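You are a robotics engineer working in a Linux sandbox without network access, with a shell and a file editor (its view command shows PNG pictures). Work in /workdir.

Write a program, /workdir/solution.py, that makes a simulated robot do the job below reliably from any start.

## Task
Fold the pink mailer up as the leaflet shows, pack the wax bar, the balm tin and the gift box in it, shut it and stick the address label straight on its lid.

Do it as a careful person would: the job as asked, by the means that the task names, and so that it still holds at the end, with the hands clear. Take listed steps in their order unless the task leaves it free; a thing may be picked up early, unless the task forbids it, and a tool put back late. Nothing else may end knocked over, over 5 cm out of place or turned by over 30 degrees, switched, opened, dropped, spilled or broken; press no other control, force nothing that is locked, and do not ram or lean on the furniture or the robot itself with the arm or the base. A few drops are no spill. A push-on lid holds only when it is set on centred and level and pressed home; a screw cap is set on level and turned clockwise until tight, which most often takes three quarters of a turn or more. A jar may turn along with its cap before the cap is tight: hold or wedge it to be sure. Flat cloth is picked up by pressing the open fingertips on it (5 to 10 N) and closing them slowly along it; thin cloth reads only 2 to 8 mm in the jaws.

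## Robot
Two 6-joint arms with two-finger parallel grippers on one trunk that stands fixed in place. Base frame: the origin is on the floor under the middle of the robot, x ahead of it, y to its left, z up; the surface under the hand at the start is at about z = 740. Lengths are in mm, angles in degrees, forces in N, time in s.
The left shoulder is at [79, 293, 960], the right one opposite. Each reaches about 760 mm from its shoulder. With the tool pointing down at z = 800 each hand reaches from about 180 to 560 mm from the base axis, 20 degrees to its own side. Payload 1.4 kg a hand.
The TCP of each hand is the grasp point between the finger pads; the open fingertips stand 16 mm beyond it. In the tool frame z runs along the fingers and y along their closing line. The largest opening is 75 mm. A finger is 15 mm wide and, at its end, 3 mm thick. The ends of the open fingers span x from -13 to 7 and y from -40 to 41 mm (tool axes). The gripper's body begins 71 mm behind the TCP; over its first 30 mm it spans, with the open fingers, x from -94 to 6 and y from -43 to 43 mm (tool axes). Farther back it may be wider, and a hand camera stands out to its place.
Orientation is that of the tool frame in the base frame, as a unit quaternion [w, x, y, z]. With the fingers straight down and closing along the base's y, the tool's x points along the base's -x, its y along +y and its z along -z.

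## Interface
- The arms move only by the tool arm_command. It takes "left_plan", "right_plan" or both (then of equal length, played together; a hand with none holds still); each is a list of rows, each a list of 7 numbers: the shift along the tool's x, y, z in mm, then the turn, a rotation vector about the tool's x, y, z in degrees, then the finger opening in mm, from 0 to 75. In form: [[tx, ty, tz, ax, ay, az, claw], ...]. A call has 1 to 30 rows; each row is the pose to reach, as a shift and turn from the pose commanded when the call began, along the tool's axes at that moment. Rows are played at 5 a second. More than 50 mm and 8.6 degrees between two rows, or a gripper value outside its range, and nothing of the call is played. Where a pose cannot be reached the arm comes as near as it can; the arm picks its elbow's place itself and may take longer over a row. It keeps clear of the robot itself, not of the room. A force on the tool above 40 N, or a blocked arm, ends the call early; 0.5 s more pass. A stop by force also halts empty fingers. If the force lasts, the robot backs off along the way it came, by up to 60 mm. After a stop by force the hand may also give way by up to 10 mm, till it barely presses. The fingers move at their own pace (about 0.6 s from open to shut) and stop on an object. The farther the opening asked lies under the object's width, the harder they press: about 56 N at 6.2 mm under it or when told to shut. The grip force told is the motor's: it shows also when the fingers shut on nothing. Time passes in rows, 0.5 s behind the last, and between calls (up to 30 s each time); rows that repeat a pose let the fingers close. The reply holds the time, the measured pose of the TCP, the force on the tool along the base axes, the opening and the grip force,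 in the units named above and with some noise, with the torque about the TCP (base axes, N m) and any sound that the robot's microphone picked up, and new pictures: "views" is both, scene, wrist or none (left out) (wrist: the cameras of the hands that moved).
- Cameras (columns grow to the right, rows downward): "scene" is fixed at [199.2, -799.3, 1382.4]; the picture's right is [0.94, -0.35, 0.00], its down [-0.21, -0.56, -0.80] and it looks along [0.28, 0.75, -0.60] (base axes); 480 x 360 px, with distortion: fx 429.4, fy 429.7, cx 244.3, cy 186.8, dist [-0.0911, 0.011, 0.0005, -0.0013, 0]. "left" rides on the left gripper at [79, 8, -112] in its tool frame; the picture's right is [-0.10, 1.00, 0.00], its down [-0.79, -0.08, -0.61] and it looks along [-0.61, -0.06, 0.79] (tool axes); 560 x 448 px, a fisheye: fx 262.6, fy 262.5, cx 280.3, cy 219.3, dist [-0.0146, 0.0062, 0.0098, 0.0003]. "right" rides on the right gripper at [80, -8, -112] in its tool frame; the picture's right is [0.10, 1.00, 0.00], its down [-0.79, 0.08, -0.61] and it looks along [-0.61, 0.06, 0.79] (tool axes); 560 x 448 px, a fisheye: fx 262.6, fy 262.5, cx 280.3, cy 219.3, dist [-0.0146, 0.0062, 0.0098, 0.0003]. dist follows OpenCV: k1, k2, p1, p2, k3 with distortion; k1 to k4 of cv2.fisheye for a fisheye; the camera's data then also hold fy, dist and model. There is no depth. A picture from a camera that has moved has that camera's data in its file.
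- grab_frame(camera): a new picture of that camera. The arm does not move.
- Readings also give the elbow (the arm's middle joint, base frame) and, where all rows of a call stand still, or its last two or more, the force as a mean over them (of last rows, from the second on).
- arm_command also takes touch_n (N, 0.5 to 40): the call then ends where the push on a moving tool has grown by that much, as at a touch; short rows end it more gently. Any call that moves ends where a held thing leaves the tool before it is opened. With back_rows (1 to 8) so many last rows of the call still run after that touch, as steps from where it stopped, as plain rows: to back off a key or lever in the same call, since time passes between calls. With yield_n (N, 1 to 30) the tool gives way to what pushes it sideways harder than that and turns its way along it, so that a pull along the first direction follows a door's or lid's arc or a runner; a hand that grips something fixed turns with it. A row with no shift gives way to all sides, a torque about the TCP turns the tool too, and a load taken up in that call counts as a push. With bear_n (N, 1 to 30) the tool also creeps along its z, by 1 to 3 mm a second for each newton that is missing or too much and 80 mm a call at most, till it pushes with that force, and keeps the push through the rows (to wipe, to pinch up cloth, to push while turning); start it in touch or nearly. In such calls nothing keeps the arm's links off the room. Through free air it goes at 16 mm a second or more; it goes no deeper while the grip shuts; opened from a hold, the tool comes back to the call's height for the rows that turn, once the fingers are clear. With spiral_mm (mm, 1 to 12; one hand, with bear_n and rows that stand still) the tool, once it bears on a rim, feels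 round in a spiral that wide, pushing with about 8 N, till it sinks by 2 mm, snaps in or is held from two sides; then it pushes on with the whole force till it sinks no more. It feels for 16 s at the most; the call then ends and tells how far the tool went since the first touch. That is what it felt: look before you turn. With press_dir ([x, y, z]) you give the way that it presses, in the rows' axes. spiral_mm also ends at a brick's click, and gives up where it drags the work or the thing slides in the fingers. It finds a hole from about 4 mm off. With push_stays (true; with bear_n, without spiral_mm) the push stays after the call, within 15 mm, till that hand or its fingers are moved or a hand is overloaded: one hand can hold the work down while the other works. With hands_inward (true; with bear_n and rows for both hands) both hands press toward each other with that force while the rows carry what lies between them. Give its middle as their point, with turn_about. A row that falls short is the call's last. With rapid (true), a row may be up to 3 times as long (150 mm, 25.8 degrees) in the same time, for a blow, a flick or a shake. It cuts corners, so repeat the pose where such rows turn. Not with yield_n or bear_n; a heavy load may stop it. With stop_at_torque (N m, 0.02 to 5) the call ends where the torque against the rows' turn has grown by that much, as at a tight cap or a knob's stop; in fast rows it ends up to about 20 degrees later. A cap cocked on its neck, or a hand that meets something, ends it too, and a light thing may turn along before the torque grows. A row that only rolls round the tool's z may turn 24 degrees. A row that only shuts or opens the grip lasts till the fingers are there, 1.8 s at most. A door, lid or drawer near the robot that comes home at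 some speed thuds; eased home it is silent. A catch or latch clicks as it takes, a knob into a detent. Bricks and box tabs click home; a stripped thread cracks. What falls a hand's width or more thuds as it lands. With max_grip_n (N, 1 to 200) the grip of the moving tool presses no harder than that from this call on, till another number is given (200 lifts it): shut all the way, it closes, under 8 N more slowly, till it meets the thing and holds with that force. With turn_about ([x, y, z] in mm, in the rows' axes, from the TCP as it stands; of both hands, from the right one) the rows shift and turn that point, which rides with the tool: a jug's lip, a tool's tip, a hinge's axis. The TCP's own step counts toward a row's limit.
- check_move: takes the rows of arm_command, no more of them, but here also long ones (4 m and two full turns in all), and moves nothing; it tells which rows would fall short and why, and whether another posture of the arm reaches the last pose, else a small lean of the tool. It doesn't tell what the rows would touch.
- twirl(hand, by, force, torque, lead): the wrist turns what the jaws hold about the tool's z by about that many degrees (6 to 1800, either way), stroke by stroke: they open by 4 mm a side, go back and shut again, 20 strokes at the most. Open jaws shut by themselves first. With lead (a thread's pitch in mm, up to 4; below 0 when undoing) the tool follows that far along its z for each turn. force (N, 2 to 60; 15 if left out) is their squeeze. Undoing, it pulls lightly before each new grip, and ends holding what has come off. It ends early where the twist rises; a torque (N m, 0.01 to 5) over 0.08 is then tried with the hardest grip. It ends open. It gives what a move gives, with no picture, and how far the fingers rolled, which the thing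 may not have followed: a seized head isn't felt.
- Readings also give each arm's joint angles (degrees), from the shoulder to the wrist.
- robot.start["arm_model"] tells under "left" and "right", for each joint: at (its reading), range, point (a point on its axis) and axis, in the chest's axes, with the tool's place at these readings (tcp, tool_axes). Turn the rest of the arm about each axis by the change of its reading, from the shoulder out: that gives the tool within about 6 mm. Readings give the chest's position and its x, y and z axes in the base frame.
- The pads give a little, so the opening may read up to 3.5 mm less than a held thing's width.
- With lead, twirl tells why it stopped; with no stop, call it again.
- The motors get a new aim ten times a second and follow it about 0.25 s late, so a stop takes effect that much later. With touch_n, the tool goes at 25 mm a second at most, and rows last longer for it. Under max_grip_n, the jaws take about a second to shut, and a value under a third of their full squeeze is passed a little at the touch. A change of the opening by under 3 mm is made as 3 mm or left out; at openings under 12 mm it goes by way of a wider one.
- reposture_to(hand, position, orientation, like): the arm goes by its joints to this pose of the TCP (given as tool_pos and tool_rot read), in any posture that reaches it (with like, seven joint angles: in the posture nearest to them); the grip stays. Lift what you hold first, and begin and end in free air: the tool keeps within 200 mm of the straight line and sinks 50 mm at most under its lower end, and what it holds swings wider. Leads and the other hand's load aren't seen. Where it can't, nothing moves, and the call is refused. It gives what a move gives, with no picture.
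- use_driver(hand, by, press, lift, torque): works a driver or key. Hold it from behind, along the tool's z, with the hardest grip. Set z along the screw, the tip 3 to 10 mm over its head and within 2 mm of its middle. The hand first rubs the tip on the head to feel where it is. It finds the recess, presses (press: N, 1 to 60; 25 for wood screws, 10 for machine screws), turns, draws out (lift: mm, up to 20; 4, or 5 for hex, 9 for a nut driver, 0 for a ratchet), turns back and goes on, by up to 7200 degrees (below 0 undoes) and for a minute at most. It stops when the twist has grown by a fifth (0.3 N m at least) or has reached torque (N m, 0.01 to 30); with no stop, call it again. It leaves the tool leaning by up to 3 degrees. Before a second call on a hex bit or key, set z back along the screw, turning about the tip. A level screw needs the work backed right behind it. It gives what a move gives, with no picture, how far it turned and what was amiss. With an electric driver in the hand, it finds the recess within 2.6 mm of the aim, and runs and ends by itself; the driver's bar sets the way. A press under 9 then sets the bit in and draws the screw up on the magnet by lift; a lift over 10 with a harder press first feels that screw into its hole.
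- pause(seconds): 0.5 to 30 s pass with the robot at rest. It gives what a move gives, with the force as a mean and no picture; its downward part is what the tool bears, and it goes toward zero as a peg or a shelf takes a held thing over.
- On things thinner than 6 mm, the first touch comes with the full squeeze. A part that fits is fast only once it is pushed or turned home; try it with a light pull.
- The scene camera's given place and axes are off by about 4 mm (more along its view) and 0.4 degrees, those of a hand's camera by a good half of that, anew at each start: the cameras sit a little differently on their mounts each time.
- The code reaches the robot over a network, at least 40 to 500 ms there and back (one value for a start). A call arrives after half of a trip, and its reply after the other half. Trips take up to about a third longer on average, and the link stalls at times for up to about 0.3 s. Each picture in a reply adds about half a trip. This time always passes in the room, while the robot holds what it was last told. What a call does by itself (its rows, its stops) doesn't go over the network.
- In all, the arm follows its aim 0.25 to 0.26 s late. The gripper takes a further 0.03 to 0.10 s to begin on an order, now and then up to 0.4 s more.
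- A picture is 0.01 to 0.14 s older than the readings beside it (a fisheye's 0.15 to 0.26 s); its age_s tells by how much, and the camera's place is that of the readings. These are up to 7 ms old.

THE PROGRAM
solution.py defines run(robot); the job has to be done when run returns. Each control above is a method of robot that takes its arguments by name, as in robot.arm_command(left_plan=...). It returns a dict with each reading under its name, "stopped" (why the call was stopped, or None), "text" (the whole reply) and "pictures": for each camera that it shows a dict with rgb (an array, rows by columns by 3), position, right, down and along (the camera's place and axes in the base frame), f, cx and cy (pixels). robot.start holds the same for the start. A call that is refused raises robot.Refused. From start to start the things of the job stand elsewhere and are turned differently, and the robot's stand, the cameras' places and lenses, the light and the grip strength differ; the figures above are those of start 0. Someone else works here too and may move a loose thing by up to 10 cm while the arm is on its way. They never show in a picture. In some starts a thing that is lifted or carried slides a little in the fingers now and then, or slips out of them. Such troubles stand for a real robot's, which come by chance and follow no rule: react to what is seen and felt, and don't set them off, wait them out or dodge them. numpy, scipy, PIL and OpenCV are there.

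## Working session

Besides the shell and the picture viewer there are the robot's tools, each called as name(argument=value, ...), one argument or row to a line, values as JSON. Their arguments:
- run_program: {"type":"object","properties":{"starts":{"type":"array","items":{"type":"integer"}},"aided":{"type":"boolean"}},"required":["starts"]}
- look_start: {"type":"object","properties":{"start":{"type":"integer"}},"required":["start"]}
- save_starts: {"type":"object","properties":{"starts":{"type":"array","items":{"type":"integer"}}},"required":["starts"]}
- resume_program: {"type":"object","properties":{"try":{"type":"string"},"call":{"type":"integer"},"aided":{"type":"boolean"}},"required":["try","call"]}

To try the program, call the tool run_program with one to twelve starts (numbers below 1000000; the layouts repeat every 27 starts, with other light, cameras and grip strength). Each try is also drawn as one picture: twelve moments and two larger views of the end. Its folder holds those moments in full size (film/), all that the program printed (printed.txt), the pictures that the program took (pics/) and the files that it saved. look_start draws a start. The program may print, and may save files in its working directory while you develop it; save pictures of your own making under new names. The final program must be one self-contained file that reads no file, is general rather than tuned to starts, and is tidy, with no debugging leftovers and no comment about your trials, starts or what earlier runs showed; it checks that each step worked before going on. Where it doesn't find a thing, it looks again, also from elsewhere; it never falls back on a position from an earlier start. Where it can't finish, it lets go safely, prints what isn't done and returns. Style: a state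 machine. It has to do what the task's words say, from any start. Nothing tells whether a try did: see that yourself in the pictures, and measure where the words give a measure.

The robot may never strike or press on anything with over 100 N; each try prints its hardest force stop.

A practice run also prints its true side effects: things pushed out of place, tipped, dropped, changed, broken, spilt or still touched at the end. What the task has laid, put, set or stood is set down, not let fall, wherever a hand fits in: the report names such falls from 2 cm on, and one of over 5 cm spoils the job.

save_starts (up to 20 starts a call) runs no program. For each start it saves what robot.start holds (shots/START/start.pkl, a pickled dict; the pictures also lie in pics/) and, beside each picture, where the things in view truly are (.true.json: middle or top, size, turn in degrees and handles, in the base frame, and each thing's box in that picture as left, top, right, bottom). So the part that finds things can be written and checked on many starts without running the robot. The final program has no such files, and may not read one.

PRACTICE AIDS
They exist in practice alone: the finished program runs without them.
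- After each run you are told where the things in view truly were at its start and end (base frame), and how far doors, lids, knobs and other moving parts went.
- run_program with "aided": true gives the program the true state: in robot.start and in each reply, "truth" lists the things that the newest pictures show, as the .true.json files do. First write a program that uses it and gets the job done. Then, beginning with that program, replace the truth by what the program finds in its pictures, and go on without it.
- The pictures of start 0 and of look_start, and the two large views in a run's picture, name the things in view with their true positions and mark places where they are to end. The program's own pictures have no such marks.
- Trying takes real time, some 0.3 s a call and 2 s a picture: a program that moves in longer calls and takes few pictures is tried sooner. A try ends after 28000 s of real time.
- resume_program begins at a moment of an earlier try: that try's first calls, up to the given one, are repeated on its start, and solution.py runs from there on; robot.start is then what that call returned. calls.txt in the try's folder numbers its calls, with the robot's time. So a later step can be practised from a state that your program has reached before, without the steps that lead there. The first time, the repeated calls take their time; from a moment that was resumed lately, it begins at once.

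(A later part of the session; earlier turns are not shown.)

```bash
cd /workdir && cat src/50_job.py src/35_room.py && sed -n 1,75p src/30_mailer.py
```

```text
# ---------------------------------------------------------------- finding things

CALIBRATION_POSES = [       # place over the blank, yaw, pitch and lean, for the left hand
    (-40, 130, 130, -30, 0, 0), (-80, 20, 110, 15, 20, -20), (-30, -20, 70, -45, 5, 10),
    (60, 30, 120, -110, 25, 20), (130, 90, 80, -130, 0, 25), (40, 60, 60, -60, 35, -5),
    (-100, 60, 70, -20, -10, -10), (10, 150, 70, -85, 15, 0)]


class Finder(Careful):

    def __init__(self, robot):
        super().__init__(robot)
        self.locked = set()     # the folds that can no longer move
        self.wares = {}         # the wares' poses
        self.packed = set()
        self.label = None       # the label's pose on the feeder
        self.label_in_hand = None

    def hand(self, *where, **how):
        """A hand's pose, given in the mailer's frame."""
        return self.box @ hand_pose(*where, **how)

    def lookout(self, arm):
        return self.reachable(arm, self.hand((-25, arm.side * 150, 175), -arm.side * 65, 45))

    def find_mailer(self):
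        for x, y, yaw in ((310, 170, -35), (420, 260, -10), (330, 300, 25)):
            for arm in sorted(self.arms, key=lambda arm: arm.side * arm.reading[1, 3]):
                self.reposture(arm, self.reachable(arm, hand_pose((x, arm.side * y, 950), arm.side * yaw, 5)))
            scene = View(self.robot.grab_frame(camera="scene")["pictures"]["scene"])
            self.box, share = find_blank([scene, *map(self.look, self.arms)])
            log('blank', self.box[:3, 3], heading(self.box), share)
            if share > 0.5:
                return
        raise Trouble("the flat mailer is not to be seen")

    def calibrate(self):
        """Learn where the hands truly are, from how their cameras see the blank."""
        views = {arm: [] for arm in self.arms}
        for arm, other in (self.arms, self.arms[::-1]):
            for i, (x, y, z, yaw, pitch, lean) in enumerate(CALIBRATION_POSES):
                tool = hand_pose(self.box[:3, 3] + (x, arm.side * y, z), arm.side * yaw, pitch, arm.side * lean)
                aside = hand_pose((330, other.side * 400, 930), other.side * 10, 10)
                self.swing({arm: self.reachable(arm, tool), other: aside}, {arm: 0 if i % 3 == 2 else 75})
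                views[arm].append(self.look(arm))
            self.move(arm, shift(z=70) @ arm.goal)
        self.swing({arm: self.lookout(arm) for arm in self.arms})
        mounts, fits = {}, []
        for arm, seen in views.items():
            seen.append(self.look(arm))
            fits += [(view, *fit) for view in seen if (fit := camera_over_blank(view, self.box))]
            arm.mount = arm.mount @ nudge(np.mean([difference(arm.mount, view.told_mount) for view in seen], 0))
            mounts[arm] = mount_from_fingers(arm, seen)
        self.box, misfit = calibrate_arms(self.arms, fits, mounts, self.box)
        places = [Tracker([self.sight(arm)], self.box, {}, PANELS).fit(()).box for arm in self.arms]
        log('calibrated', len(fits), misfit, self.box[:3, 3], heading(self.box), difference(*places))
        if len(fits) < 14 or misfit > 1.8 or np.abs(difference(*places)).max() > 8:
            for arm in self.arms:
                arm.errors = Arm.ERROR_MEAN
            raise Trouble("the pictures of the blank do not agree")

    def sight(self, viewer):
        """A new picture from a hand's camera, with all that may hide something in it."""
        solids = [at for arm in self.arms for name, at in arm_solids(arm, arm.tool, arm.width).items()
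                  if arm is not viewer or name not in ("camera", "wrist", "wrist motor", *arm.held)]
        return Sight(self.look(viewer), solids)

    def track(self, unsure=()):
        """See where the mailer stands and how it is folded; the unsure folds may be at any angle."""
        sights = [self.sight(arm) for arm in self.arms if np.linalg.norm((arm.tool - self.box)[:2, 3]) < 260]
        for sight in sights:
            sight.disregard([(CONTENTS, self.box)] * bool(self.packed)
                            + [(solid, arm.tool @ at) for arm in self.arms for solid, at in arm.held.values()])
        fit = Tracker(sights, self.box, self.angles, self.locked).fit(unsure)
        self.tracked(fit)
        if fit.share() < 0.75:
            raise Trouble("the mailer does not look as it should")
        self.box, self.angles, self.touched = fit.box, fit.angles, set()

    def inspect(self, *arms, unsure=()):
        """Take free hands to where they overlook the mailer, and see how it stands."""
        for _ in range(2):
            before = self.box
            for arm in arms:
                if np.abs(difference(arm.goal, self.lookout(arm))).max() > 15:
                    self.reach(arm, self.lookout(arm), 75)
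            self.track(unsure)
            if np.abs(difference(before, self.box)).max() < 25:
                return

    def survey(self, arm, *places):
        """Sights of the table round the places, one after the other."""
        for x, y in places:
            tool = hand_pose((np.clip(x - 40, 280, 480), np.clip(y, -480, 480), TABLE_Z + 190), 0, 10)
            with suppress(NoRoom):
                self.reach(arm, self.reachable(arm, tool), 75)
                yield self.sight(arm)

    def beside_mailer(self, side):
        return [self.box[:2, 3] + (x, side * y) for x, y in ((70, 340), (-50, 300), (160, 380), (40, 470), (-60, 170), (120, 190))]

    def locate(self, sights, ware):
        """Note where a ware lies, if the sights show it."""
        at, match = find_ware(sights, ware)
        if match < 0.45:
            return False
        at, share = fit_outline(sights, ware.colour, ware.coloured, at @ shift(z=-ware.size[2]),
                                (20, 20, 0.5, 0, 0, 0 if ware.round else 15))
        self.located(ware, at, match, share)
        if share < 0.4:
            return False
        self.wares[ware], self.things[ware.name] = at, (ware.solid, at)
        return True

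    def find_wares(self, wares, *likely):
        for sight in self.survey(self.left, *likely, *self.beside_mailer(1)):
            wares = [ware for ware in wares if not self.locate([sight], ware)]
            if not wares:
                return
        raise Trouble(f"the {wares[0].name} is not to be seen")

    def locate_label(self, sight, near):
        """Note where the label lies on the feeder, if the sight shows it near a pose."""
        at, share = fit_outline([sight], paper, LABEL_CORNERS, near, (20, 20, 0.5, 0, 0, 15))
        self.located(None, at, 0, share)
        if share > 0.4:
            self.label = on_table(*at[:2, 3], heading(at), FEEDER_Z)
            self.things.update(feeder=(FEEDER, self.label), label=(LABEL, self.label))
        return share > 0.4

    def find_label(self):
        likely = [] if self.label is None else [self.label[:2, 3] + (40, 0)]
        for sight in self.survey(self.right, *likely, *self.beside_mailer(-1)):
            near, match = find_feeder([sight])
            if match > 1.15 and self.locate_label(sight, near):
                return
        raise Trouble("the label is not to be seen on its feeder")

# ---------------------------------------------------------------- keeping clear

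class Solid:
    """A convex body: the planes of its faces, and points along its edges."""

    def __init__(self, corners, spacing=6.0):
        hull = ConvexHull(np.asarray(corners, float))
        self.corners = hull.points[hull.vertices]
        self.planes = np.unique(hull.equations.round(5), axis=0)
        on = np.abs(self.corners @ self.planes[:, :3].T + self.planes[:, 3]) < 0.02
        self.points = np.vstack([np.linspace(a, b, 2 + int(np.linalg.norm(b - a) / spacing))
                                 for (a, on_a), (b, on_b) in itertools.combinations(zip(self.corners, on), 2)
                                 if np.sum(on_a & on_b) > 1])
        self.middle = (self.corners.min(0) + self.corners.max(0)) / 2
        self.radius = np.linalg.norm(self.corners - self.middle, axis=1).max()

    def depth(self, points):
        """About how far points lie outside; below zero they are inside."""
        return (points @ self.planes[:, :3].T + self.planes[:, 3]).max(-1)


def block(xs, ys, zs, spacing=8.0):
    return Solid(list(itertools.product(xs, ys, zs)), spacing)


def rod(a, b, radius):
    axis = unit(np.subtract(b, a))
    u = unit(np.cross(axis, Y if abs(axis[1]) < 0.9 else X))
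    return Solid([np.add(end, radius * (cos(t) * u + sin(t) * np.cross(axis, u)))
                  for end in (a, b) for t in range(0, 360, 36)], 15.0)


def gap(first, second, enough=30.0):
    """Smallest distance between two sets of placed solids, and the names of the nearest two."""
    best, names = (enough, None, None), list(second)
    middles = np.reshape([apply(at, solid.middle) for solid, at in second.values()], (-1, 3))
    radii = [solid.radius for solid, _ in second.values()]
    for name, (a, at_a) in first.items():
        back = inverse(at_a)
        for i in np.flatnonzero(a.depth(apply(back, middles)) - radii < best[0]):
            b, b_in_a = second[names[i]][0], back @ second[names[i]][1]
            distance = min(a.depth(apply(b_in_a, b.points)).min(), b.depth(apply(inverse(b_in_a), a.points)).min())
            if distance < best[0]:
                best = (distance, name, names[i])
    return best


def _finger(side, *sections):
    return Solid([(x, side * y, z) for z, far, thick in sections for x in (far, 7) for y in (0, thick)], 4.0)


FINGER_ENDS = {side: _finger(side, (15.5, -6, 2.6), (-13, -30, 7.6)) for side in SIDES}
FINGER_ROOTS = {side: _finger(side, (-13, -30, 7.6), (-41, -60, 19.5), (-53, -75, 24.6), (-68, -75, 24.6))
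                for side in SIDES}
HAND_BODY = {
    "knuckles": block((-92, -70), (-43, 43), (-68, -52)),
    "plate": block((-94, 10), (-43, 43), (-85, -68)),
    "motor": rod((-44, 0, -85), (-44, 0, -195), 30),
    "camera": Solid([(x, y, z) for x, low, high, half in [(-20, -135, -115, 10), (70, -135, -100, 20), (97, -135, -108, 20)]
                     for y in (-half, half) for z in (low, high)], 8.0),
}
WRIST_LINK = rod((0, 0, -105), (0, 0, 0), 32)
WRIST_MOTOR = rod((0, 0, 0), (0, 0, 88), 30)
FOREARM = rod((0, 0, -252), (0, 0, 0), 30)
PLATFORM = {"platform": (block((-100, 158), (-420, 420), (795, 852), 20.0), pose())}
TABLE = {"table": (block((-500, 1500), (-1500, 1500), (0, TABLE_Z), 5000.0), pose())}
BOARDS = {name: Solid(np.vstack([panel[3] - CARD / 2 * Z, panel[3] + CARD / 2 * Z])) for name, panel in PANELS.items()}
ELBOW_ROOM = {side: Solid([(x, side * y, z) for x, y, z in [        # what a hand needs to raise a side flap
    (-70, 100, 0), (-70, 235, 0), (30, 238, 0), (60, 227, 0), (60, 100, 0), (-70, 272, 30),
    (-100, 100, 82), (-100, 314, 82), (20, 314, 82), (90, 245, 82), (90, 100, 82)]], 12.0) for side in SIDES}
EAR_ROOM = Solid([(x, y, z) for x in (30, 118) for y, z in ((-100, 0), (-155, 0), (-192, 30), (-228, 82), (-100, 82))], 12.0)


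def pointing(at, direction):
    across = unit(np.cross(direction, (0.01, 0.02, 1)))
    return pose(at, np.transpose([across, np.cross(unit(direction), across), unit(direction)]))


def arm_solids(arm, tool, opening):
    solids = {name: (solid, tool) for name, solid in HAND_BODY.items()}
    solids["camera"] = HAND_BODY["camera"], tool @ shift(y=8 * arm.side)
    for side in SIDES:
        finger = tool @ shift(y=side * opening / 2)
        solids[f"tip {side}"], solids[f"finger {side}"] = (FINGER_ENDS[side], finger), (FINGER_ROOTS[side], finger)
    solids.update({name: (solid, tool @ at) for name, (solid, at) in arm.held.items()})
    _, elbow, bend, wrist = arm.chain(arm.angles(tool))[1]
    solids["wrist"] = WRIST_LINK, pointing(wrist, wrist - bend)
    solids["wrist motor"] = WRIST_MOTOR, pointing(wrist, np.cross(wrist - bend, np.cross(Z, wrist - arm.base)))
    solids["forearm"] = FOREARM, pointing(bend, bend - elbow)
    return solids


def mailer_solids(frame, angles):
    return {name: (BOARDS[name], at) for name, at in panel_poses(frame, angles).items()}


# ---------------------------------------------------------------- the mailer
# Its frame lies on the table under the middle of its floor: x runs from the
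# front wall to the lid, y to the left. Outlines are those of the flat blank.

CARD = 3.0
HALF_DEPTH, HALF_WIDTH, WALL = 56.5, 93.3, 65.0
LID_DEPTH, LID_HALF_WIDTH, EAR_AT, SIDE_FLAP = 109.1, 81.8, 90.0, 133.9
SIDES = {1: "left", -1: "right"}


def _panels():
    """name -> (parent, point on the crease, crease axis, outline)."""
    def whole(half):
        return half + [(x, -y) for x, y in half[::-1]]

    rim = HALF_DEPTH + WALL
    lip = rim + LID_DEPTH
    table = {
        "floor": (None, (0, 0), Z, whole([(-HALF_DEPTH, HALF_WIDTH), (HALF_DEPTH, HALF_WIDTH)])),
        "front": ("floor", (-HALF_DEPTH, 0), Y,
                  whole([(-111, 2.5), (-114, 8), (-rim, 10.5), (-rim, EAR_AT), (-HALF_DEPTH, EAR_AT)])),
        "back": ("floor", (HALF_DEPTH, 0), -Y, whole([(HALF_DEPTH, EAR_AT), (rim, EAR_AT)])),
        "lid": ("back", (rim, 0), -Y, whole([(rim, LID_HALF_WIDTH), (lip, LID_HALF_WIDTH)])),
        "tuck": ("lid", (lip, 0), -Y, whole([(lip, 77.4), (270, 77.1), (279, 74.3), (286, 67), (289, 58)])),
    }
    ear = [(58.8, EAR_AT), (59.1, 137.9), (62.6, 141.7), (102.9, 141.7), (117.1, 117), (119.3, EAR_AT)]
    wing = [(123.6, LID_HALF_WIDTH), (124.8, 89), (128.8, 100), (137.3, 112.3), (150.3, 124.6),
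            (169.8, 137.5), (204.1, 137.5), (223.7, LID_HALF_WIDTH)]
    for side, name in SIDES.items():
        for part, parent, outline in [
            ("front ear", "front", [(-x, y) for x, y in ear[::-1]]),
            ("back ear", "back", ear),
            ("wing", "lid", wing),
            ("outer", "floor", [(-57.8, HALF_WIDTH), (-57.8, 158.3), (57.8, 158.3), (57.8, HALF_WIDTH)]),
            ("top", name + " outer", [(-54, 158.3), (-53.8, 165.2), (53.8, 165.2), (54, 158.3)]),
            ("inner", name + " top", [(-53.8, 165.2), (-50.9, 227.2), (50.9, 227.2), (53.8, 165.2)]),
        ]:
            table[f"{name} {part}"] = (parent, (0, side * outline[0][1]), side * X,
                                       [(x, side * y) for x, y in outline][::side])
    return {name: (parent, np.r_[point, CARD / 2], axis, np.array([(x, y, CARD / 2) for x, y in outline]))
            for name, (parent, point, axis, outline) in table.items()}


PANELS = _panels()


def inside(outline, points):
    """Which points lie within a flat outline."""
    x, y = points[..., 0], points[..., 1]
    result = np.zeros(x.shape, bool)
    for a, b in zip(outline, np.roll(outline, 1, 0)):
        if a[1] != b[1]:
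            result ^= ((a[1] > y) != (b[1] > y)) & (x < a[0] + (y - a[1]) * (b[0] - a[0]) / (b[1] - a[1]))
    return result


def edge_samples(outline, spacing=4.0):
    """Points along a clockwise outline, each with its tangent and outward direction."""
    rows = []
    for a, b in zip(outline, np.roll(outline, -1, 0)):
        length, along = np.linalg.norm(b - a), unit(b - a)
        count = int(max(length - 3, 0) / spacing)
        rows += [(a + along * (length / 2 + (i - (count - 1) / 2) * spacing), along, np.cross(Z, along))
                 for i in range(count)]
    return np.array(rows)


def _blank_edge():
    samples = np.vstack([edge_samples(panel[3]) for panel in PANELS.values()])
    for gap in (2, 6):
        beyond = samples[:, 0] + gap * samples[:, 2]
        samples = samples[~np.any([inside(panel[3], beyond) for panel in PANELS.values()], 0)]
    samples[:, 0, 2] = CARD
    return samples
```

```bash
cd /workdir && cat src/20_arm.py && cat exp/base.py exp/full.py exp/e1.py && cat dev/L.sh dev/build.py; ls; ls dev exp
```

```text
# ---------------------------------------------------------------- one arm

TIP = np.array([0.0, 0.0, 15.2])        # end of the shut fingers, tool frame
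DOWN = pose(axes=np.diag([-1.0, 1.0, -1.0]))


def hand_pose(point, yaw=0.0, pitch=0.0, lean=0.0, at=TIP):
    """Tool pose that puts the tool point `at` on `point`.

    At zero angles the fingers point down and the camera looks along +x.
    pitch swings the fingers ahead, lean swings them to the left.
    """
    return (pose(point) @ turn(Z, yaw) @ turn(X, lean) @ turn(Y, -pitch)
            @ DOWN @ pose(-np.asarray(at, float)))


class Arm:
    """Kinematics of an arm, and how its true pose differs from the read one."""

    contact = TIP       # where the hand bears on things
    JOINTS = [0, 1, 3, 4, 5, 6]
    STIFFNESS = np.radians([80, 80, 80, 10, 10, 10])         # N m for each degree
    PLAY = np.array([0.19, 0.08, 0.02, 0.1, 0.19, 0.2])      # lag behind the motor
    FLEX = np.array([0.06, 0.06, 0.06, 0.1, 0.1, 0.1])       # bend of a link for each degree of its motor
    # Errors: joint zeros, flex per N m, base shift and tilt, camera mount.
    ERROR_MEAN = np.r_[0, 0, 0, 1, 0, 0, 0.045, 0.04, 0.6, 0.55, 6, 0, -4, 0, -0.5, np.zeros(6)]
    ERROR_SPREAD = np.r_[1, 1, 1, 3, 3, 3, 0.04, 0.04, 0.3, 0.3, 12, 12, 8, 0.6, 0.6,
                         2.5, 2.5, 2.5, 0.25, 0.25, 0.25]

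    def __init__(self, name, start):
        self.name = name
        self.side = 1 if name == "left" else -1
        model = start["arm_model"][name]
        at = np.array(model["at"])[self.JOINTS]
        points = np.array(model["point"])[self.JOINTS] + start["chest position"]
        axes = np.array(model["axis"])[self.JOINTS]
        self.limits = np.array(model["range"])[self.JOINTS]
        self.base = np.r_[points[0, :2], points[1, 2]]
        wrist = points[4] + axes[4] * (axes[4] @ (points[3] - points[4]))
        self.lengths = np.linalg.norm(np.diff([self.base, *points[1:4], wrist], axis=0), axis=1)
        forearm = points[3] - points[2]
        self.crook = at[1] + at[2] - atan2(np.hypot(*forearm[:2]), forearm[2])
        self.to_tcp = np.array(model["tool_axes"]) @ (np.add(model["tcp"], start["chest position"]) - wrist)
        self.errors = self.ERROR_MEAN.copy()
        self.aim = None                  # the pose that the motors were last told
        self.read(start)
        self.aim = self.reading
        self.wanted = self.q.copy()      # the motor angles that this aim is meant to give
        self.sense = np.zeros(6)         # the way that each joint was last driven
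        self.push = np.zeros(3)          # the force that the fingertips are to exert
        self.held = {}                   # the solid that the hand carries, with its pose in the tool's frame
        self.holding = False             # whether the hand keeps the mailer in place
        self.lags = []                   # lags seen at the ends of free moves
        self.drag, self.sag = np.ones(6), np.zeros(6)
        self.opening = min(self.width, 75.0)
        self.mount = inverse(self.reading) @ View(start["pictures"][name]).pose

    def read(self, reply):
        w, x, y, z = reply[self.name + "_tool_rot"]
        self.reading = pose(reply[self.name + "_tool_pos"], Rotation.from_quat([x, y, z, w]).as_matrix())
        self.q = self.angles(self.reading)
        self.width = reply[self.name + "_grip_width"]
        self.force = np.array(reply[self.name + "_ft_force"])
        self.strain = np.zeros(6) if self.aim is None else self.angles(self.aim) - self.q

    def chain(self, q):
        """Tool pose, and the places of shoulder, elbow and the two wrist joints."""
        q = np.asarray(q, float)[..., None]
        yaw = -self.side * q[..., 0, :]
        ahead, left = cos(yaw) * X + sin(yaw) * Y, cos(yaw) * Y - sin(yaw) * X
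        upper, fore, hand = np.moveaxis(np.cumsum(q[..., 1:4, :], -2), -2, 0)
        links = [ahead] + [sin(a) * ahead + cos(a) * Z for a in (upper, fore - self.crook, hand)]
        places = self.base + np.cumsum([n * link for n, link in zip(self.lengths, links)], 0)
        back = cos(hand) * ahead - sin(hand) * Z
        swing, roll = self.side * (q[..., 4, :] - 90), -self.side * q[..., 5, :]
        z = cos(swing) * links[3] + sin(swing) * left
        across = cos(swing) * left - sin(swing) * links[3]
        tool = np.zeros(q.shape[:-2] + (4, 4))
        tool[..., :3, :3] = np.stack([cos(roll) * back + sin(roll) * across,
                                      cos(roll) * across - sin(roll) * back, z], -1)
        tool[..., :3, 3] = places[3] + tool[..., :3, :3] @ self.to_tcp
        tool[..., 3, 3] = 1
        return tool, places

    def angles(self, tool):
        """Joint angles of a tool pose; out of reach the elbow comes out straight."""
        x, z = tool[..., :3, 0], tool[..., :3, 2]
        wrist = tool[..., :3, 3] - tool[..., :3, :3] @ self.to_tcp - self.base
        yaw = atan2(wrist[..., 1], wrist[..., 0])

        def split(v):
            return cos(yaw) * v[..., 0] + sin(yaw) * v[..., 1], cos(yaw) * v[..., 1] - sin(yaw) * v[..., 0], v[..., 2]

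        z_ahead, z_left, z_up = split(z)
        x_ahead, x_left, x_up = split(x)
        hand = 180 - atan2(z_ahead, -z_up)
        swing = atan2(z_left, np.hypot(z_ahead, z_up))
        roll = atan2(cos(swing) * x_left - sin(swing) * (sin(hand) * x_ahead + cos(hand) * x_up),
                     cos(hand) * x_ahead - sin(hand) * x_up)
        offset, upper, fore, last = self.lengths
        out = split(wrist)[0] - offset - last * sin(hand)
        up = wrist[..., 2] - last * cos(hand)
        bend = np.degrees(np.arccos(np.clip((out**2 + up**2 - upper**2 - fore**2) / (2 * upper * fore), -1, 1)))
        shoulder = atan2(out, up) - atan2(fore * sin(bend), upper + fore * cos(bend))
        elbow = bend + self.crook
        return np.stack([-self.side * yaw, shoulder, elbow, hand - shoulder - elbow,
                         90 + self.side * swing, -self.side * roll], -1)

    def load(self, q):
        """Rough torque of the arm's own weight on the four middle joints (N m)."""
        upper, fore, hand = np.moveaxis(np.cumsum(q[..., 1:4], -1), -1, 0)
        swing = q[..., 4] - 90
        wrist = sin(hand) * (0.96 + 0.43 * cos(swing))
        elbow = wrist + 4.85 * sin(fore - self.crook)
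        return np.stack([elbow + 8.25 * sin(upper), elbow, wrist, 0.43 * cos(hand) * sin(swing)], -1)

    def friction(self, q):
        """How far (degrees) each joint usually lags behind its aim."""
        lag = np.zeros(q.shape) + [0.4, 0.1, 0.1, 0.55, 0.75, 0.6]
        lag[..., 1:5] += [0.135, 0.17, 0.3, 0.3] * np.abs(self.load(q))
        return lag

    def learn_friction(self, moved):
        """After a gentle stop in free air: fit each joint's lag as sense * drag + sag."""
        self.lags.append((self.sense * moved, 1.0 * moved, self.strain / self.friction(self.q)))
        for joint, rows in enumerate(np.transpose(self.lags, (2, 0, 1))):
            rows = np.vstack([rows, (1, 0, 1), (0, 1.5, 0)])
            self.drag[joint], self.sag[joint] = np.linalg.lstsq(rows[:, :2], rows[:, 2], rcond=None)[0]

    def levers(self, q):
        """Torque on each joint (N m) for each newton on the fingertips."""
        tips = self.chain(q[..., None, :] + np.vstack([np.zeros(6), np.eye(6) * 0.01]))[0] @ np.r_[self.contact, 1]
        return np.degrees(tips[..., 1:, :3] - tips[..., :1, :3]) / 10

    def compliance(self):
        """How far (mm) the fingertips give for each newton."""
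        levers = self.levers(self.q)
        return np.radians(1000) * levers.T @ (levers * ((1 + self.FLEX) / self.STIFFNESS)[:, None])

    def true_pose(self, q, sense=0.0, errors=None):
        e = self.errors if errors is None else errors
        bent = q + e[:6] - self.PLAY * sense
        bent[..., 1:5] += e[6:10] * self.load(q)
        return pose(self.base) @ nudge(np.r_[e[10:15], 0]) @ pose(-self.base) @ self.chain(bent)[0]

    def motor_angles(self, tool):
        """Motor angles that bring the tool truly to a pose."""
        target = tool
        for _ in range(3):
            q = self.angles(target)
            target = self.chain(q)[0] @ inverse(self.true_pose(q)) @ tool
        return self.angles(target)

    def margin(self, tool):
        """How far (degrees) the joints stay from their ends at these poses."""
        q = self.motor_angles(np.asarray(tool))
        ends = np.minimum(q - self.limits[:, 0], self.limits[:, 1] - q).min(-1)
        return np.minimum(ends, q[..., 2] - self.crook - 14)

    @property
    def slack(self):
        return np.clip(self.strain / self.friction(self.q), -1, 1)

    @property
    def tool(self):
        """Where the tool truly is."""
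        loaded = self.strain - self.slack * self.friction(self.q)
        return self.true_pose(self.q - self.FLEX * loaded, self.slack)

    @property
    def goal(self):
        """Where the tool was last meant to be."""
        return self.true_pose(self.wanted)

    @property
    def true_mount(self):
        return pose(self.errors[15:18]) @ self.mount @ pose(axes=rotation(self.errors[18:]))

    def aims(self, q, pushes):
        """Motor aims for a run of wanted angles and forces; each joint is led by its friction."""
        q, pushes = np.vstack([self.wanted, q]), np.vstack([self.push, pushes])
        loaded = q + np.einsum("nji,ni->nj", self.levers(q), pushes) * (1 + self.FLEX) / self.STIFFNESS
        senses = []
        for change in np.diff(loaded, axis=0):
            self.sense = np.clip(self.sense + change / 0.1, -1, 1)
            senses.append(self.sense)
        self.wanted, self.push = q[-1], pushes[-1]
        lead = self.friction(q[1:]) * (self.drag * senses + self.sag) + self.PLAY * senses
        return self.chain(loaded[1:] + lead)[0]
class Job(Aided,Machine):
    TRIES=3
    def reached(j,state):
        j.state=state and state.__name__; mark(j,str(j.state)+(str(len(j.packed)) if j.state=='packing' else ''))
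    def tracked(j,fit):
        r=j.robot; seen={}; fresh=set(); an=dict(fit.angles); e=''
        for p in r.pics[-len(fit.sights):]:
            seen.update({k:t for n,t in p['truth'].items() for k in [NAMES.get(n[12:])] if k in p['fresh']}); fresh|=set(p['fresh'])
        an.update({k:r.ang[k] for k in fresh})
        if len(seen)>2:
            B=true_box(seen,an)
            if not hasattr(j,'gauge'): j.gauge=j.box@inverse(B)
            e=difference(j.gauge@B,fit.box)[[0,1,5]]
        last=_LAST.setdefault('fit',{})
        ks=[k for k in PANELS if k in an and (abs(fit.angles.get(k,0)-an[k])>4 and k not in j.locked or abs(fit.angles.get(k,0)-last.get(k,0))>4)]; last.update({k:fit.angles.get(k,0) for k in ks})
        log(f'[{r.n}] seen',I([*fit.box[:2,3],heading(fit.box)]),e,f'sh{fit.share():.2f}',' '.join(f'{short(k)}={fit.angles.get(k,0):.0f}'+(f'/{an[k]:.0f}' if k in fresh else '') for k in ks))
    def located(j,w,at,m,share):
        t=j.robot.truth.get(w.name if w else 'address label'); e=''
        if t and hasattr(j,'gauge'): e=np.r_[apply(at,(0,0,w.size[2]/2 if w else 0))-apply(j.gauge,t['centre']),wrap(heading(at)-heading(j.gauge)-t['yaw'],90)*(not(w and w.round))],t['tilt']
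        log('    at',w.name[:4] if w else 'label',I(apply(inverse(j.box),at[:3,3])),m,share,*e)
def print(*a,p=print): log('!!',*a)
def experiment(j):
    if getattr(j,'state',None):
        first=getattr(j,j.state); j.__class__=type('J',(Job,),dict(finding_the_mailer=lambda s:first))
    j.work()
def st(j,tag,a):
    r=j.robot; B=inverse(j.box); s=a.name; T=B@a.tool
    log(r.n,tag,*[f'{short(k)}={r.ang[k]:.1f}' for k in ('front','back',s+' outer',s+' top',s+' inner') if k in r.fresh],I(apply(T,TIP)),I(apply(T,(6,0,-71))),I(a.force),a.width)
def experiment(j):
    a=j.left; b=j.right
    a.contact=np.array([6,0,-71.])
    def go(lean,f,w,y,fy=0): j.move(a, Stop(j.box@turn(X,a.side*lean,(0,89,68))@hand_pose((34, a.side * y, 20), 0, 50), w, -f * Z+fy*Y), stride=2,twist=2)
    j.move(b,Stop(b.tool)); j.grip(b,14); j.move(b,Stop(j.hand((14,-90,24),0,29),14),stride=5); j.grip(b,0,max_grip_n=12); st(j,'took',a)
    j.move(b,Stop(j.hand((11,-90,3),0,29),0,-20*Z),stride=2); st(j,'down',a); j.note(); j.move(b,Stop(b.tool,0,-10*Z))
    go(0,3,12,89); j.grip(a,0,max_grip_n=45); j.grip(a,16); st(j,'notch',a); mark(j,'notch')
    for f in (10,18,24,29,33):
        j.press(a,-f*Z); st(j,f,a)
        if j.clicks: return
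    go(0,0,30,89); j.move(a,a.goal@shift(z=-70)); st(j,'free',a); j.look(a)
    a.contact=TIP; j.move(a,Stop(j.hand((-15,88,85),0,15),0),Stop(j.hand((-15,88,71),0,15),0),stride=6); j.look(a); mark(j,'top')
    for f in (10,20,26,30,34,38):
        j.press(a,-f*Z); st(j,f,a)
        if j.clicks: return
#!/bin/bash
# L.sh run from to [width]
sed -n "$2,$3p" /workdir/runs/$1*/log.txt | sed -E 's/\.0([], ])/\1/g; s/  +/ /g; s/, /,/g' | cut -c1-${4:-170}
#!/usr/bin/env python3
# build.py experiment.py [run mark]
import sys,glob,base64,zlib,pickle,io
src=''.join(open(f).read() for f in sorted(glob.glob('/workdir/src/*.py')))
res=None
if len(sys.argv)>2:
    if sys.argv[3].isdigit():
        sys.path.insert(0,'/workdir/dev'); import lib
        p=[p for p in pickle.load(open(glob.glob(f'/workdir/runs/{sys.argv[2]}*/pics.pkl')[0],'rb')) if p['n']==int(sys.argv[3])][0]
        b=lib.dumps((p['n'],lib.loads(p['state']),p['truth'],p['ang']))
    else: b=open(glob.glob(f'/workdir/runs/{sys.argv[2]}*/state_{sys.argv[3]}.pkl')[0],'rb').read()
    res=base64.b64encode(zlib.compress(b)).decode(); U=type('U',(pickle.Unpickler,),dict(persistent_load=lambda s,k:k)); print('resume at call',U(io.BytesIO(b)).load()[0])
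open('/workdir/solution.py','w').write(src+''.join(open('/workdir/'+f).read() for f in ('dev/pk.py','dev/devlib.py','exp/base.py'))+f'RESUME={res!r}\n'+open(sys.argv[1]).read())
compile(open('/workdir/solution.py').read(),'solution.py','exec')
dev
exp
pics
runs
shots
solution.py
src
start0
v
dev:
L.sh
build.py
cam0.py
d.sh
devlib.py
dry.py
ed.py
flat0.py
kin0.py
last.sh
layouts.pkl
layouts.py
lib.py
lib0.py
mock.py
mont.py
pk.py
plot.py
t1.py
t10.py
t11.py
t12.py
t13.py
t14.py
t15.py
t16.py
t17.py
t18.py
t19.py
t2.py
t20.py
t21.py
t22.py
t23.py
t3.py
t4.py
t5.py
t6.py
t7.py
t8.py
t9.py
tr.py
tw.py
zoom.py

exp:
base.py
dryfull.py
e1.py
e10.py
e11.py
e12.py
e13.py
e14.py
e15.py
e16.py
e17.py
e18.py
e2.py
e3.py
e4.py
e5.py
e6.py
e7.py
e8.py
e9.py
full.py
```

```bash
cd /workdir && cat dev/devlib.py exp/dryfull.py dev/d.sh dev/ed.py; sed -n 1,60p dev/t22.py; ls runs | tail -20
```

```text
# ---- development only
import pickle, base64, zlib, time, traceback, json
np.set_printoptions(precision=1,suppress=True,linewidth=220)
_LOG=open('log.txt','w')
def log(*a,print=print):
    print(*[round(float(x),2) if isinstance(x,(float,np.floating)) else x for x in a],file=_LOG,flush=True)
NAMES={'front wall':'front','back wall':'back','lid':'lid','tuck flap':'tuck'}
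for _s in('left','right'):
    for _a,_b in(('front ear',)*2,('back ear',)*2,('lid wing','wing'),('outer wall','outer'),('wall top','top'),('inner wall','inner')): NAMES[f'{_s} {_a}']=f'{_s} {_b}'
class Rec:
    def __init__(s,robot,n=0):
        s.r=robot; s.start=robot.start; s.Refused=robot.Refused; s.n=n; s.truth={}; s.ang={}; s.job=None; s.fresh=[]; s.take(robot.start); s.pics=[]
    def take(s,r):
        s.fresh=[]
        for t in r.get('truth',[]):
            s.truth[t['name']]=t; k=NAMES.get(t['name'][12:])
            if k: s.ang[k]=t['now']; s.fresh.append(k)
        for w in('front','back'):
            for k in [k for k in s.fresh if k.endswith(w+' ear')][:1]:
                if w not in s.fresh:
                    a=np.array(s.truth['pink mailer '+k]['axis'])*(1 if k[0]=='l' else -1); s.ang[w]=float(atan2(abs(a[2]),np.sign(a[0])*np.hypot(a[0],a[1]))); s.fresh.append(w); s.truth.pop(f'pink mailer {w} wall',0)
    def __getattr__(s,n):
        def f(**kw):
            try: r=getattr(s.r,n)(**kw)
            finally: s.n+=1
            s.take(r)
            for l in r['text'].split('\n'):
                if l and not l.startswith(('clock','left_','right_','chest','taken')) and 'joints allow' not in l: log('  !',s.n,l)
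            for c,p in r['pictures'].items():
                j=s.job
                s.pics.append(dict(n=s.n,cam=c,pic=p,truth=dict(s.truth),ang=dict(s.ang),fresh=s.fresh,state=j and dumps(state_of(j))))
            return r
        return f
def state_of(j):
    d={k:v for k,v in j.__dict__.items() if k not in('robot','left','right','arms','reply','interrupted')}
    d['_arms']=[dict(a.__dict__) for a in j.arms]; return d
def mark(j,name):
    import os
    while os.path.exists(f'state_{name}.pkl'): name+='+'
    open(f'state_{name}.pkl','wb').write(dumps((j.robot.n,state_of(j),j.robot.truth,j.robot.ang))); log('== mark',name,j.robot.n,'t',j.reply.get('clock'))
def short(k): return ''.join(w[0].upper() for w in k.split()) if ' ' in k else k
def show(j,tag='',pic=None):
    r=j.robot
    for c in (pic or '').split(): r.grab_frame(camera=c)
    m=r.truth.get('pink mailer',{}); B=inverse(j.box)
    log(f'[{r.n}]',tag,m.get('centre'),m.get('yaw',-90)+90,m.get('tilt'),' '.join(f'{short(k)}={r.ang[k]:.0f}' for k in PANELS if k in r.fresh and abs(r.ang[k])>.5),
        '|',*[x for a in j.arms if moved(a) for x in (a.name[0],apply(B@a.tool,TIP),apply(B@a.tool,TIP)-apply(B@a.goal,TIP),'F',B[:3,:3]@a.force,f'w{a.width}')])
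def run(robot):
    t0=time.time()
    if RESUME:
        n,st,truth,ang=loads(zlib.decompress(base64.b64decode(RESUME))); rec=Rec(robot,n); rec.truth={**truth,**rec.truth}; rec.ang={**ang,**rec.ang}
        j=Job.__new__(Job); j.arms=[Arm.__new__(Arm),Arm.__new__(Arm)]; j.left,j.right=j.arms
        for a,d in zip(j.arms,st.pop('_arms')): a.__dict__.update(d)
        j.__dict__.update(st); j.robot=rec; j.reply=robot.start
    else:
        rec=Rec(robot); j=Job(rec)
    rec.job=j
    try: experiment(j)
    except Exception: log("".join([l for l in traceback.format_exc().splitlines(True) if "~~" not in l and "^^" not in l][-5:])); print("CRASH")
    mark(j,'end'); log('real',time.time()-t0,'cpu',time.process_time(),'pics',len(rec.pics))
    pickle.dump(rec.pics,open('pics.pkl','wb'))
_LAST={}; DRY=0
def moved(a):
    p=np.r_[apply(a.tool,TIP),a.aim[:3,3],a.width]; m=np.abs(p-_LAST.get(a.name,0)).max()>1.5
    if m: _LAST[a.name]=p
    return m
class Aided:
    """truth in place of the tracker"""
    verbose=1; clicks=0
    def roomiest(j,arm,way,*ch,**kw):
        try: b=super().roomiest(arm,way,*ch,**kw)
        except Trouble:
            for c in list(itertools.product(*ch))[:2]: log('   ',c,why(j,arm,way(*c)))
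            raise
        w=why(j,arm,way(*b)); nm=way.__qualname__.split('.')[1]
        if (w and w[0][0]<6) or (nm!='reach' and b!=tuple(c[0] for c in ch)): log('   ',nm,b,w)
        return b
    def observe(j,*arms,tag=''):
        r=j.robot; seen={}
        for a in arms:
            j.look(a); seen.update({k:t for n,t in r.truth.items() for k in [NAMES.get(n[12:])] if k in r.fresh})
        if not arms: seen={k:t for n,t in r.truth.items() for k in [NAMES.get(n[12:])] if k in r.fresh}
        j.angles.update({k:t['now'] for k,t in seen.items()})
        j.angles.update({k:r.ang[k] for k in('front','back')})
        for k,t in seen.items():
            par=PANELS[k][0]
            if par not in seen and par[-5:]=='outer' and len(seen)>2:
                B=true_box({n:u for n,u in seen.items() if not(n.startswith(par[:-5]) and n[-3:] in('top','ner'))},j.angles); q=apply(inverse(B),t['pivot'])
                j.angles[par]=r.ang[par]=atan2(q[2]-1.5,abs(q[1])-93.3); log('  (derived',par,j.angles[par])
        if not hasattr(j,'gauge'): j.gauge=j.box0@inverse(true_box({NAMES[n[12:]]:t for n,t in j.true0.items() if n[12:] in NAMES},{}))
        if len(seen)>2: j.box=j.gauge@true_box(seen,j.angles)
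        log(f'[{r.n}] seen',tag,j.box[:2,3],heading(j.box),' '.join(f'{short(k)}={j.angles[k]:.0f}' for k in PANELS if (k in seen or k in('front','back')) and abs(j.angles[k])>.5))
    def true_at(j,name):
        t=j.robot.truth[name]; return j.gauge@on_table(*t['centre'][:2],t['yaw'],t['foot_top_z'][0])
    def show_wares(j):
        for w in WARES: a=inverse(j.box)@j.true_at(w.name); log('    ',w.name,a[:3,3],heading(a),j.robot.truth[w.name]['tilt'])
    def note(j,tag=''):
        tag=I(tag) if isinstance(tag,tuple) and not isinstance(tag[0],str) else tag
        r=j.robot; B=inverse(j.box); last=_LAST.setdefault('ang',{}); ch=[k for k in PANELS if k in r.fresh and abs(r.ang[k]-last.get(k,0))>1]; last.update({k:r.ang[k] for k in ch})
        m=r.truth.get('pink mailer',{}); m=(m.get('centre'),m.get('yaw',-90)+90,m.get('tilt'))
        log(f'[{r.n}]',tag,*(m if m!=_LAST.get('m') else ()),' '.join(f'{short(k)}={r.ang[k]:.0f}' for k in ch),'|',
            *[x for a in j.arms if moved(a) for x in (a.name[0],I(apply(B@a.tool,TIP)),I(apply(B@a.tool,TIP)-apply(B@a.goal,TIP)),'F'+I(B[:3,:3]@a.force),f'w{a.width:.0f}')]); _LAST['m']=m
def I(v): return '('+','.join(str(int(round(x))) for x in v)+')'
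def true_box(seen,angles):
    P=panel_poses(pose(),angles); a=[];b=[]
    for k,t in seen.items():
        _,p,ax,o=PANELS[k]; p=p.copy()
        if 'ear' in k: p[0]=89*np.sign(o[0,0])
        if 'wing' in k: p[0]=175
        a.append(apply(P[k],p)[:2]); b.append(t['pivot'][:2])
    a,b=np.array(a)@[1,1j],np.array(b)@[1,1j]; w=np.sum((b-b.mean())*np.conj(a-a.mean())); w/=abs(w); c=b.mean()-w*a.mean()
    return on_table(c.real,c.imag,np.angle(w,deg=True))
def why(j,arm,stops):
    an=dict(j.angles); op=arm.opening; o=j.other(arm); out=[]
    for i,s in enumerate(stops):
        an.update(s.angles); op=op if s.opening is None else s.opening; S=arm_solids(arm,s.tool,op); M=mailer_solids(j.box,an); F={k:S.pop(k) for k in list(S) if k[:3] in('tip','fin')}
        q=arm.motor_angles(s.tool); e=np.r_[np.minimum(q-arm.limits[:,0],arm.limits[:,1]-q),q[2]-arm.crook-14]
        g1=gap({**S,**F},{**{'o '+k:v for k,v in arm_solids(o,o.goal,o.opening).items()},**PLATFORM}); g2=gap(S,{**M,**TABLE,**j.things}); g3=gap(F,{**{k:v for k,v in M.items() if k not in s.angles and apply(v[1],v[0].middle)[2]>745},**j.things})
        out+=[(round(3*(e.min()-3)),'joint',int(e.argmin()),i),(round(g1[0]-8),*g1[1:],i),(round(g2[0]),*g2[1:],i),(round(g3[0]+6),*g3[1:],i)]
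    seen={}
    for x in sorted(out,key=lambda x:x[0]): seen.setdefault(x[1:3],x)
    return [x for x in seen.values() if x[0]<12][:3]
Arm.held={}
Arm.holding=False
class Job(Aided,Machine):
    TRIES=1; robot=type('R',(),dict(Refused=KeyboardInterrupt))
    def reached(j,state): mark(j,state.__name__ if state else 'end'); state and state.__name__[:9] in('raising_t','rolling_t','leaning_t') and j.B!=j.box[1,3] and (print('   box',j.box[:2,3]),setattr(j,'B',j.box[1,3]))
    def track(j,unsure=()): j.observe()
    def sight(j,a): return None
    def located(*a): pass
    def finding_the_mailer(j): return j.finding_the_other_things
    def locate(j,s,w):
        at=j.wares.setdefault(w,j.true_at(w.name)); j.things[w.name]=w.solid,at; return True
    def grip(j,arm,opening,**k):
        super().grip(arm,opening,**k)
        if k.get('max_grip_n')==20: arm.width=48
    def check_load(j,a,w): pass
def fit_outline(s,c,k,at,sp): return at,1
def experiment(j):
    global find_feeder; find_feeder=lambda s:(j.true_at('address label')@turn(Z,90),2)
    j.__dict__.update(locked=set(),wares={},packed=set(),label=None,label_in_hand=None,touched=set(),B=0); j.work()
LIM.update(hands=8,joint=4,room=4,card=0,finger=-99)
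#!/bin/bash
cd /workdir; python3 dev/dry.py exp/dryfull.py "$@" 2>&1 | cut -c1-140 | grep -v "^gripped\|^down\|^over\|nix/store\|~~\|\^^\|\[\]$"
def sub(f,a,b,c=1):
    import glob
    f=glob.glob(f'/workdir/src/{f}*')[0] if '/' not in f else f
    s=open(f).read(); assert a in s,(f,a); open(f,'w').write(s.replace(a,b,c))
def between(f,a,b,new):
    import glob
    f=glob.glob(f'/workdir/src/{f}*')[0] if '/' not in f else f
    s=open(f).read(); i=s.index(a); k=s.index(b,i) if b else len(s); open(f,'w').write(s[:i]+new+s[k:])
# t22.py scale cols x0,y0,x1,y1 run:i,i ...
exec(open('/workdir/dev/lib.py').read())
s=float(sys.argv[1]); c=(np.array(eval(sys.argv[3]))*s).astype(int); ims=[]
for a in sys.argv[4:]:
    r,ii=a.split(':'); P=pics(r)
    for i in ii.split(','): ims.append(bright(View(P[int(i)]['pic']),s,1)[c[1]:c[3],c[0]:c[2]])
save(ims,int(sys.argv[2]))
053_start0
053_start17
053_start5
053_start8
054_start0
054_start17
054_start5
054_start8
055_start5
056_start5
057_start5
058_start5
059_start5
060_start5
061_start5
062_start5
063_start5
064_start5
065_start5
066_start5
```

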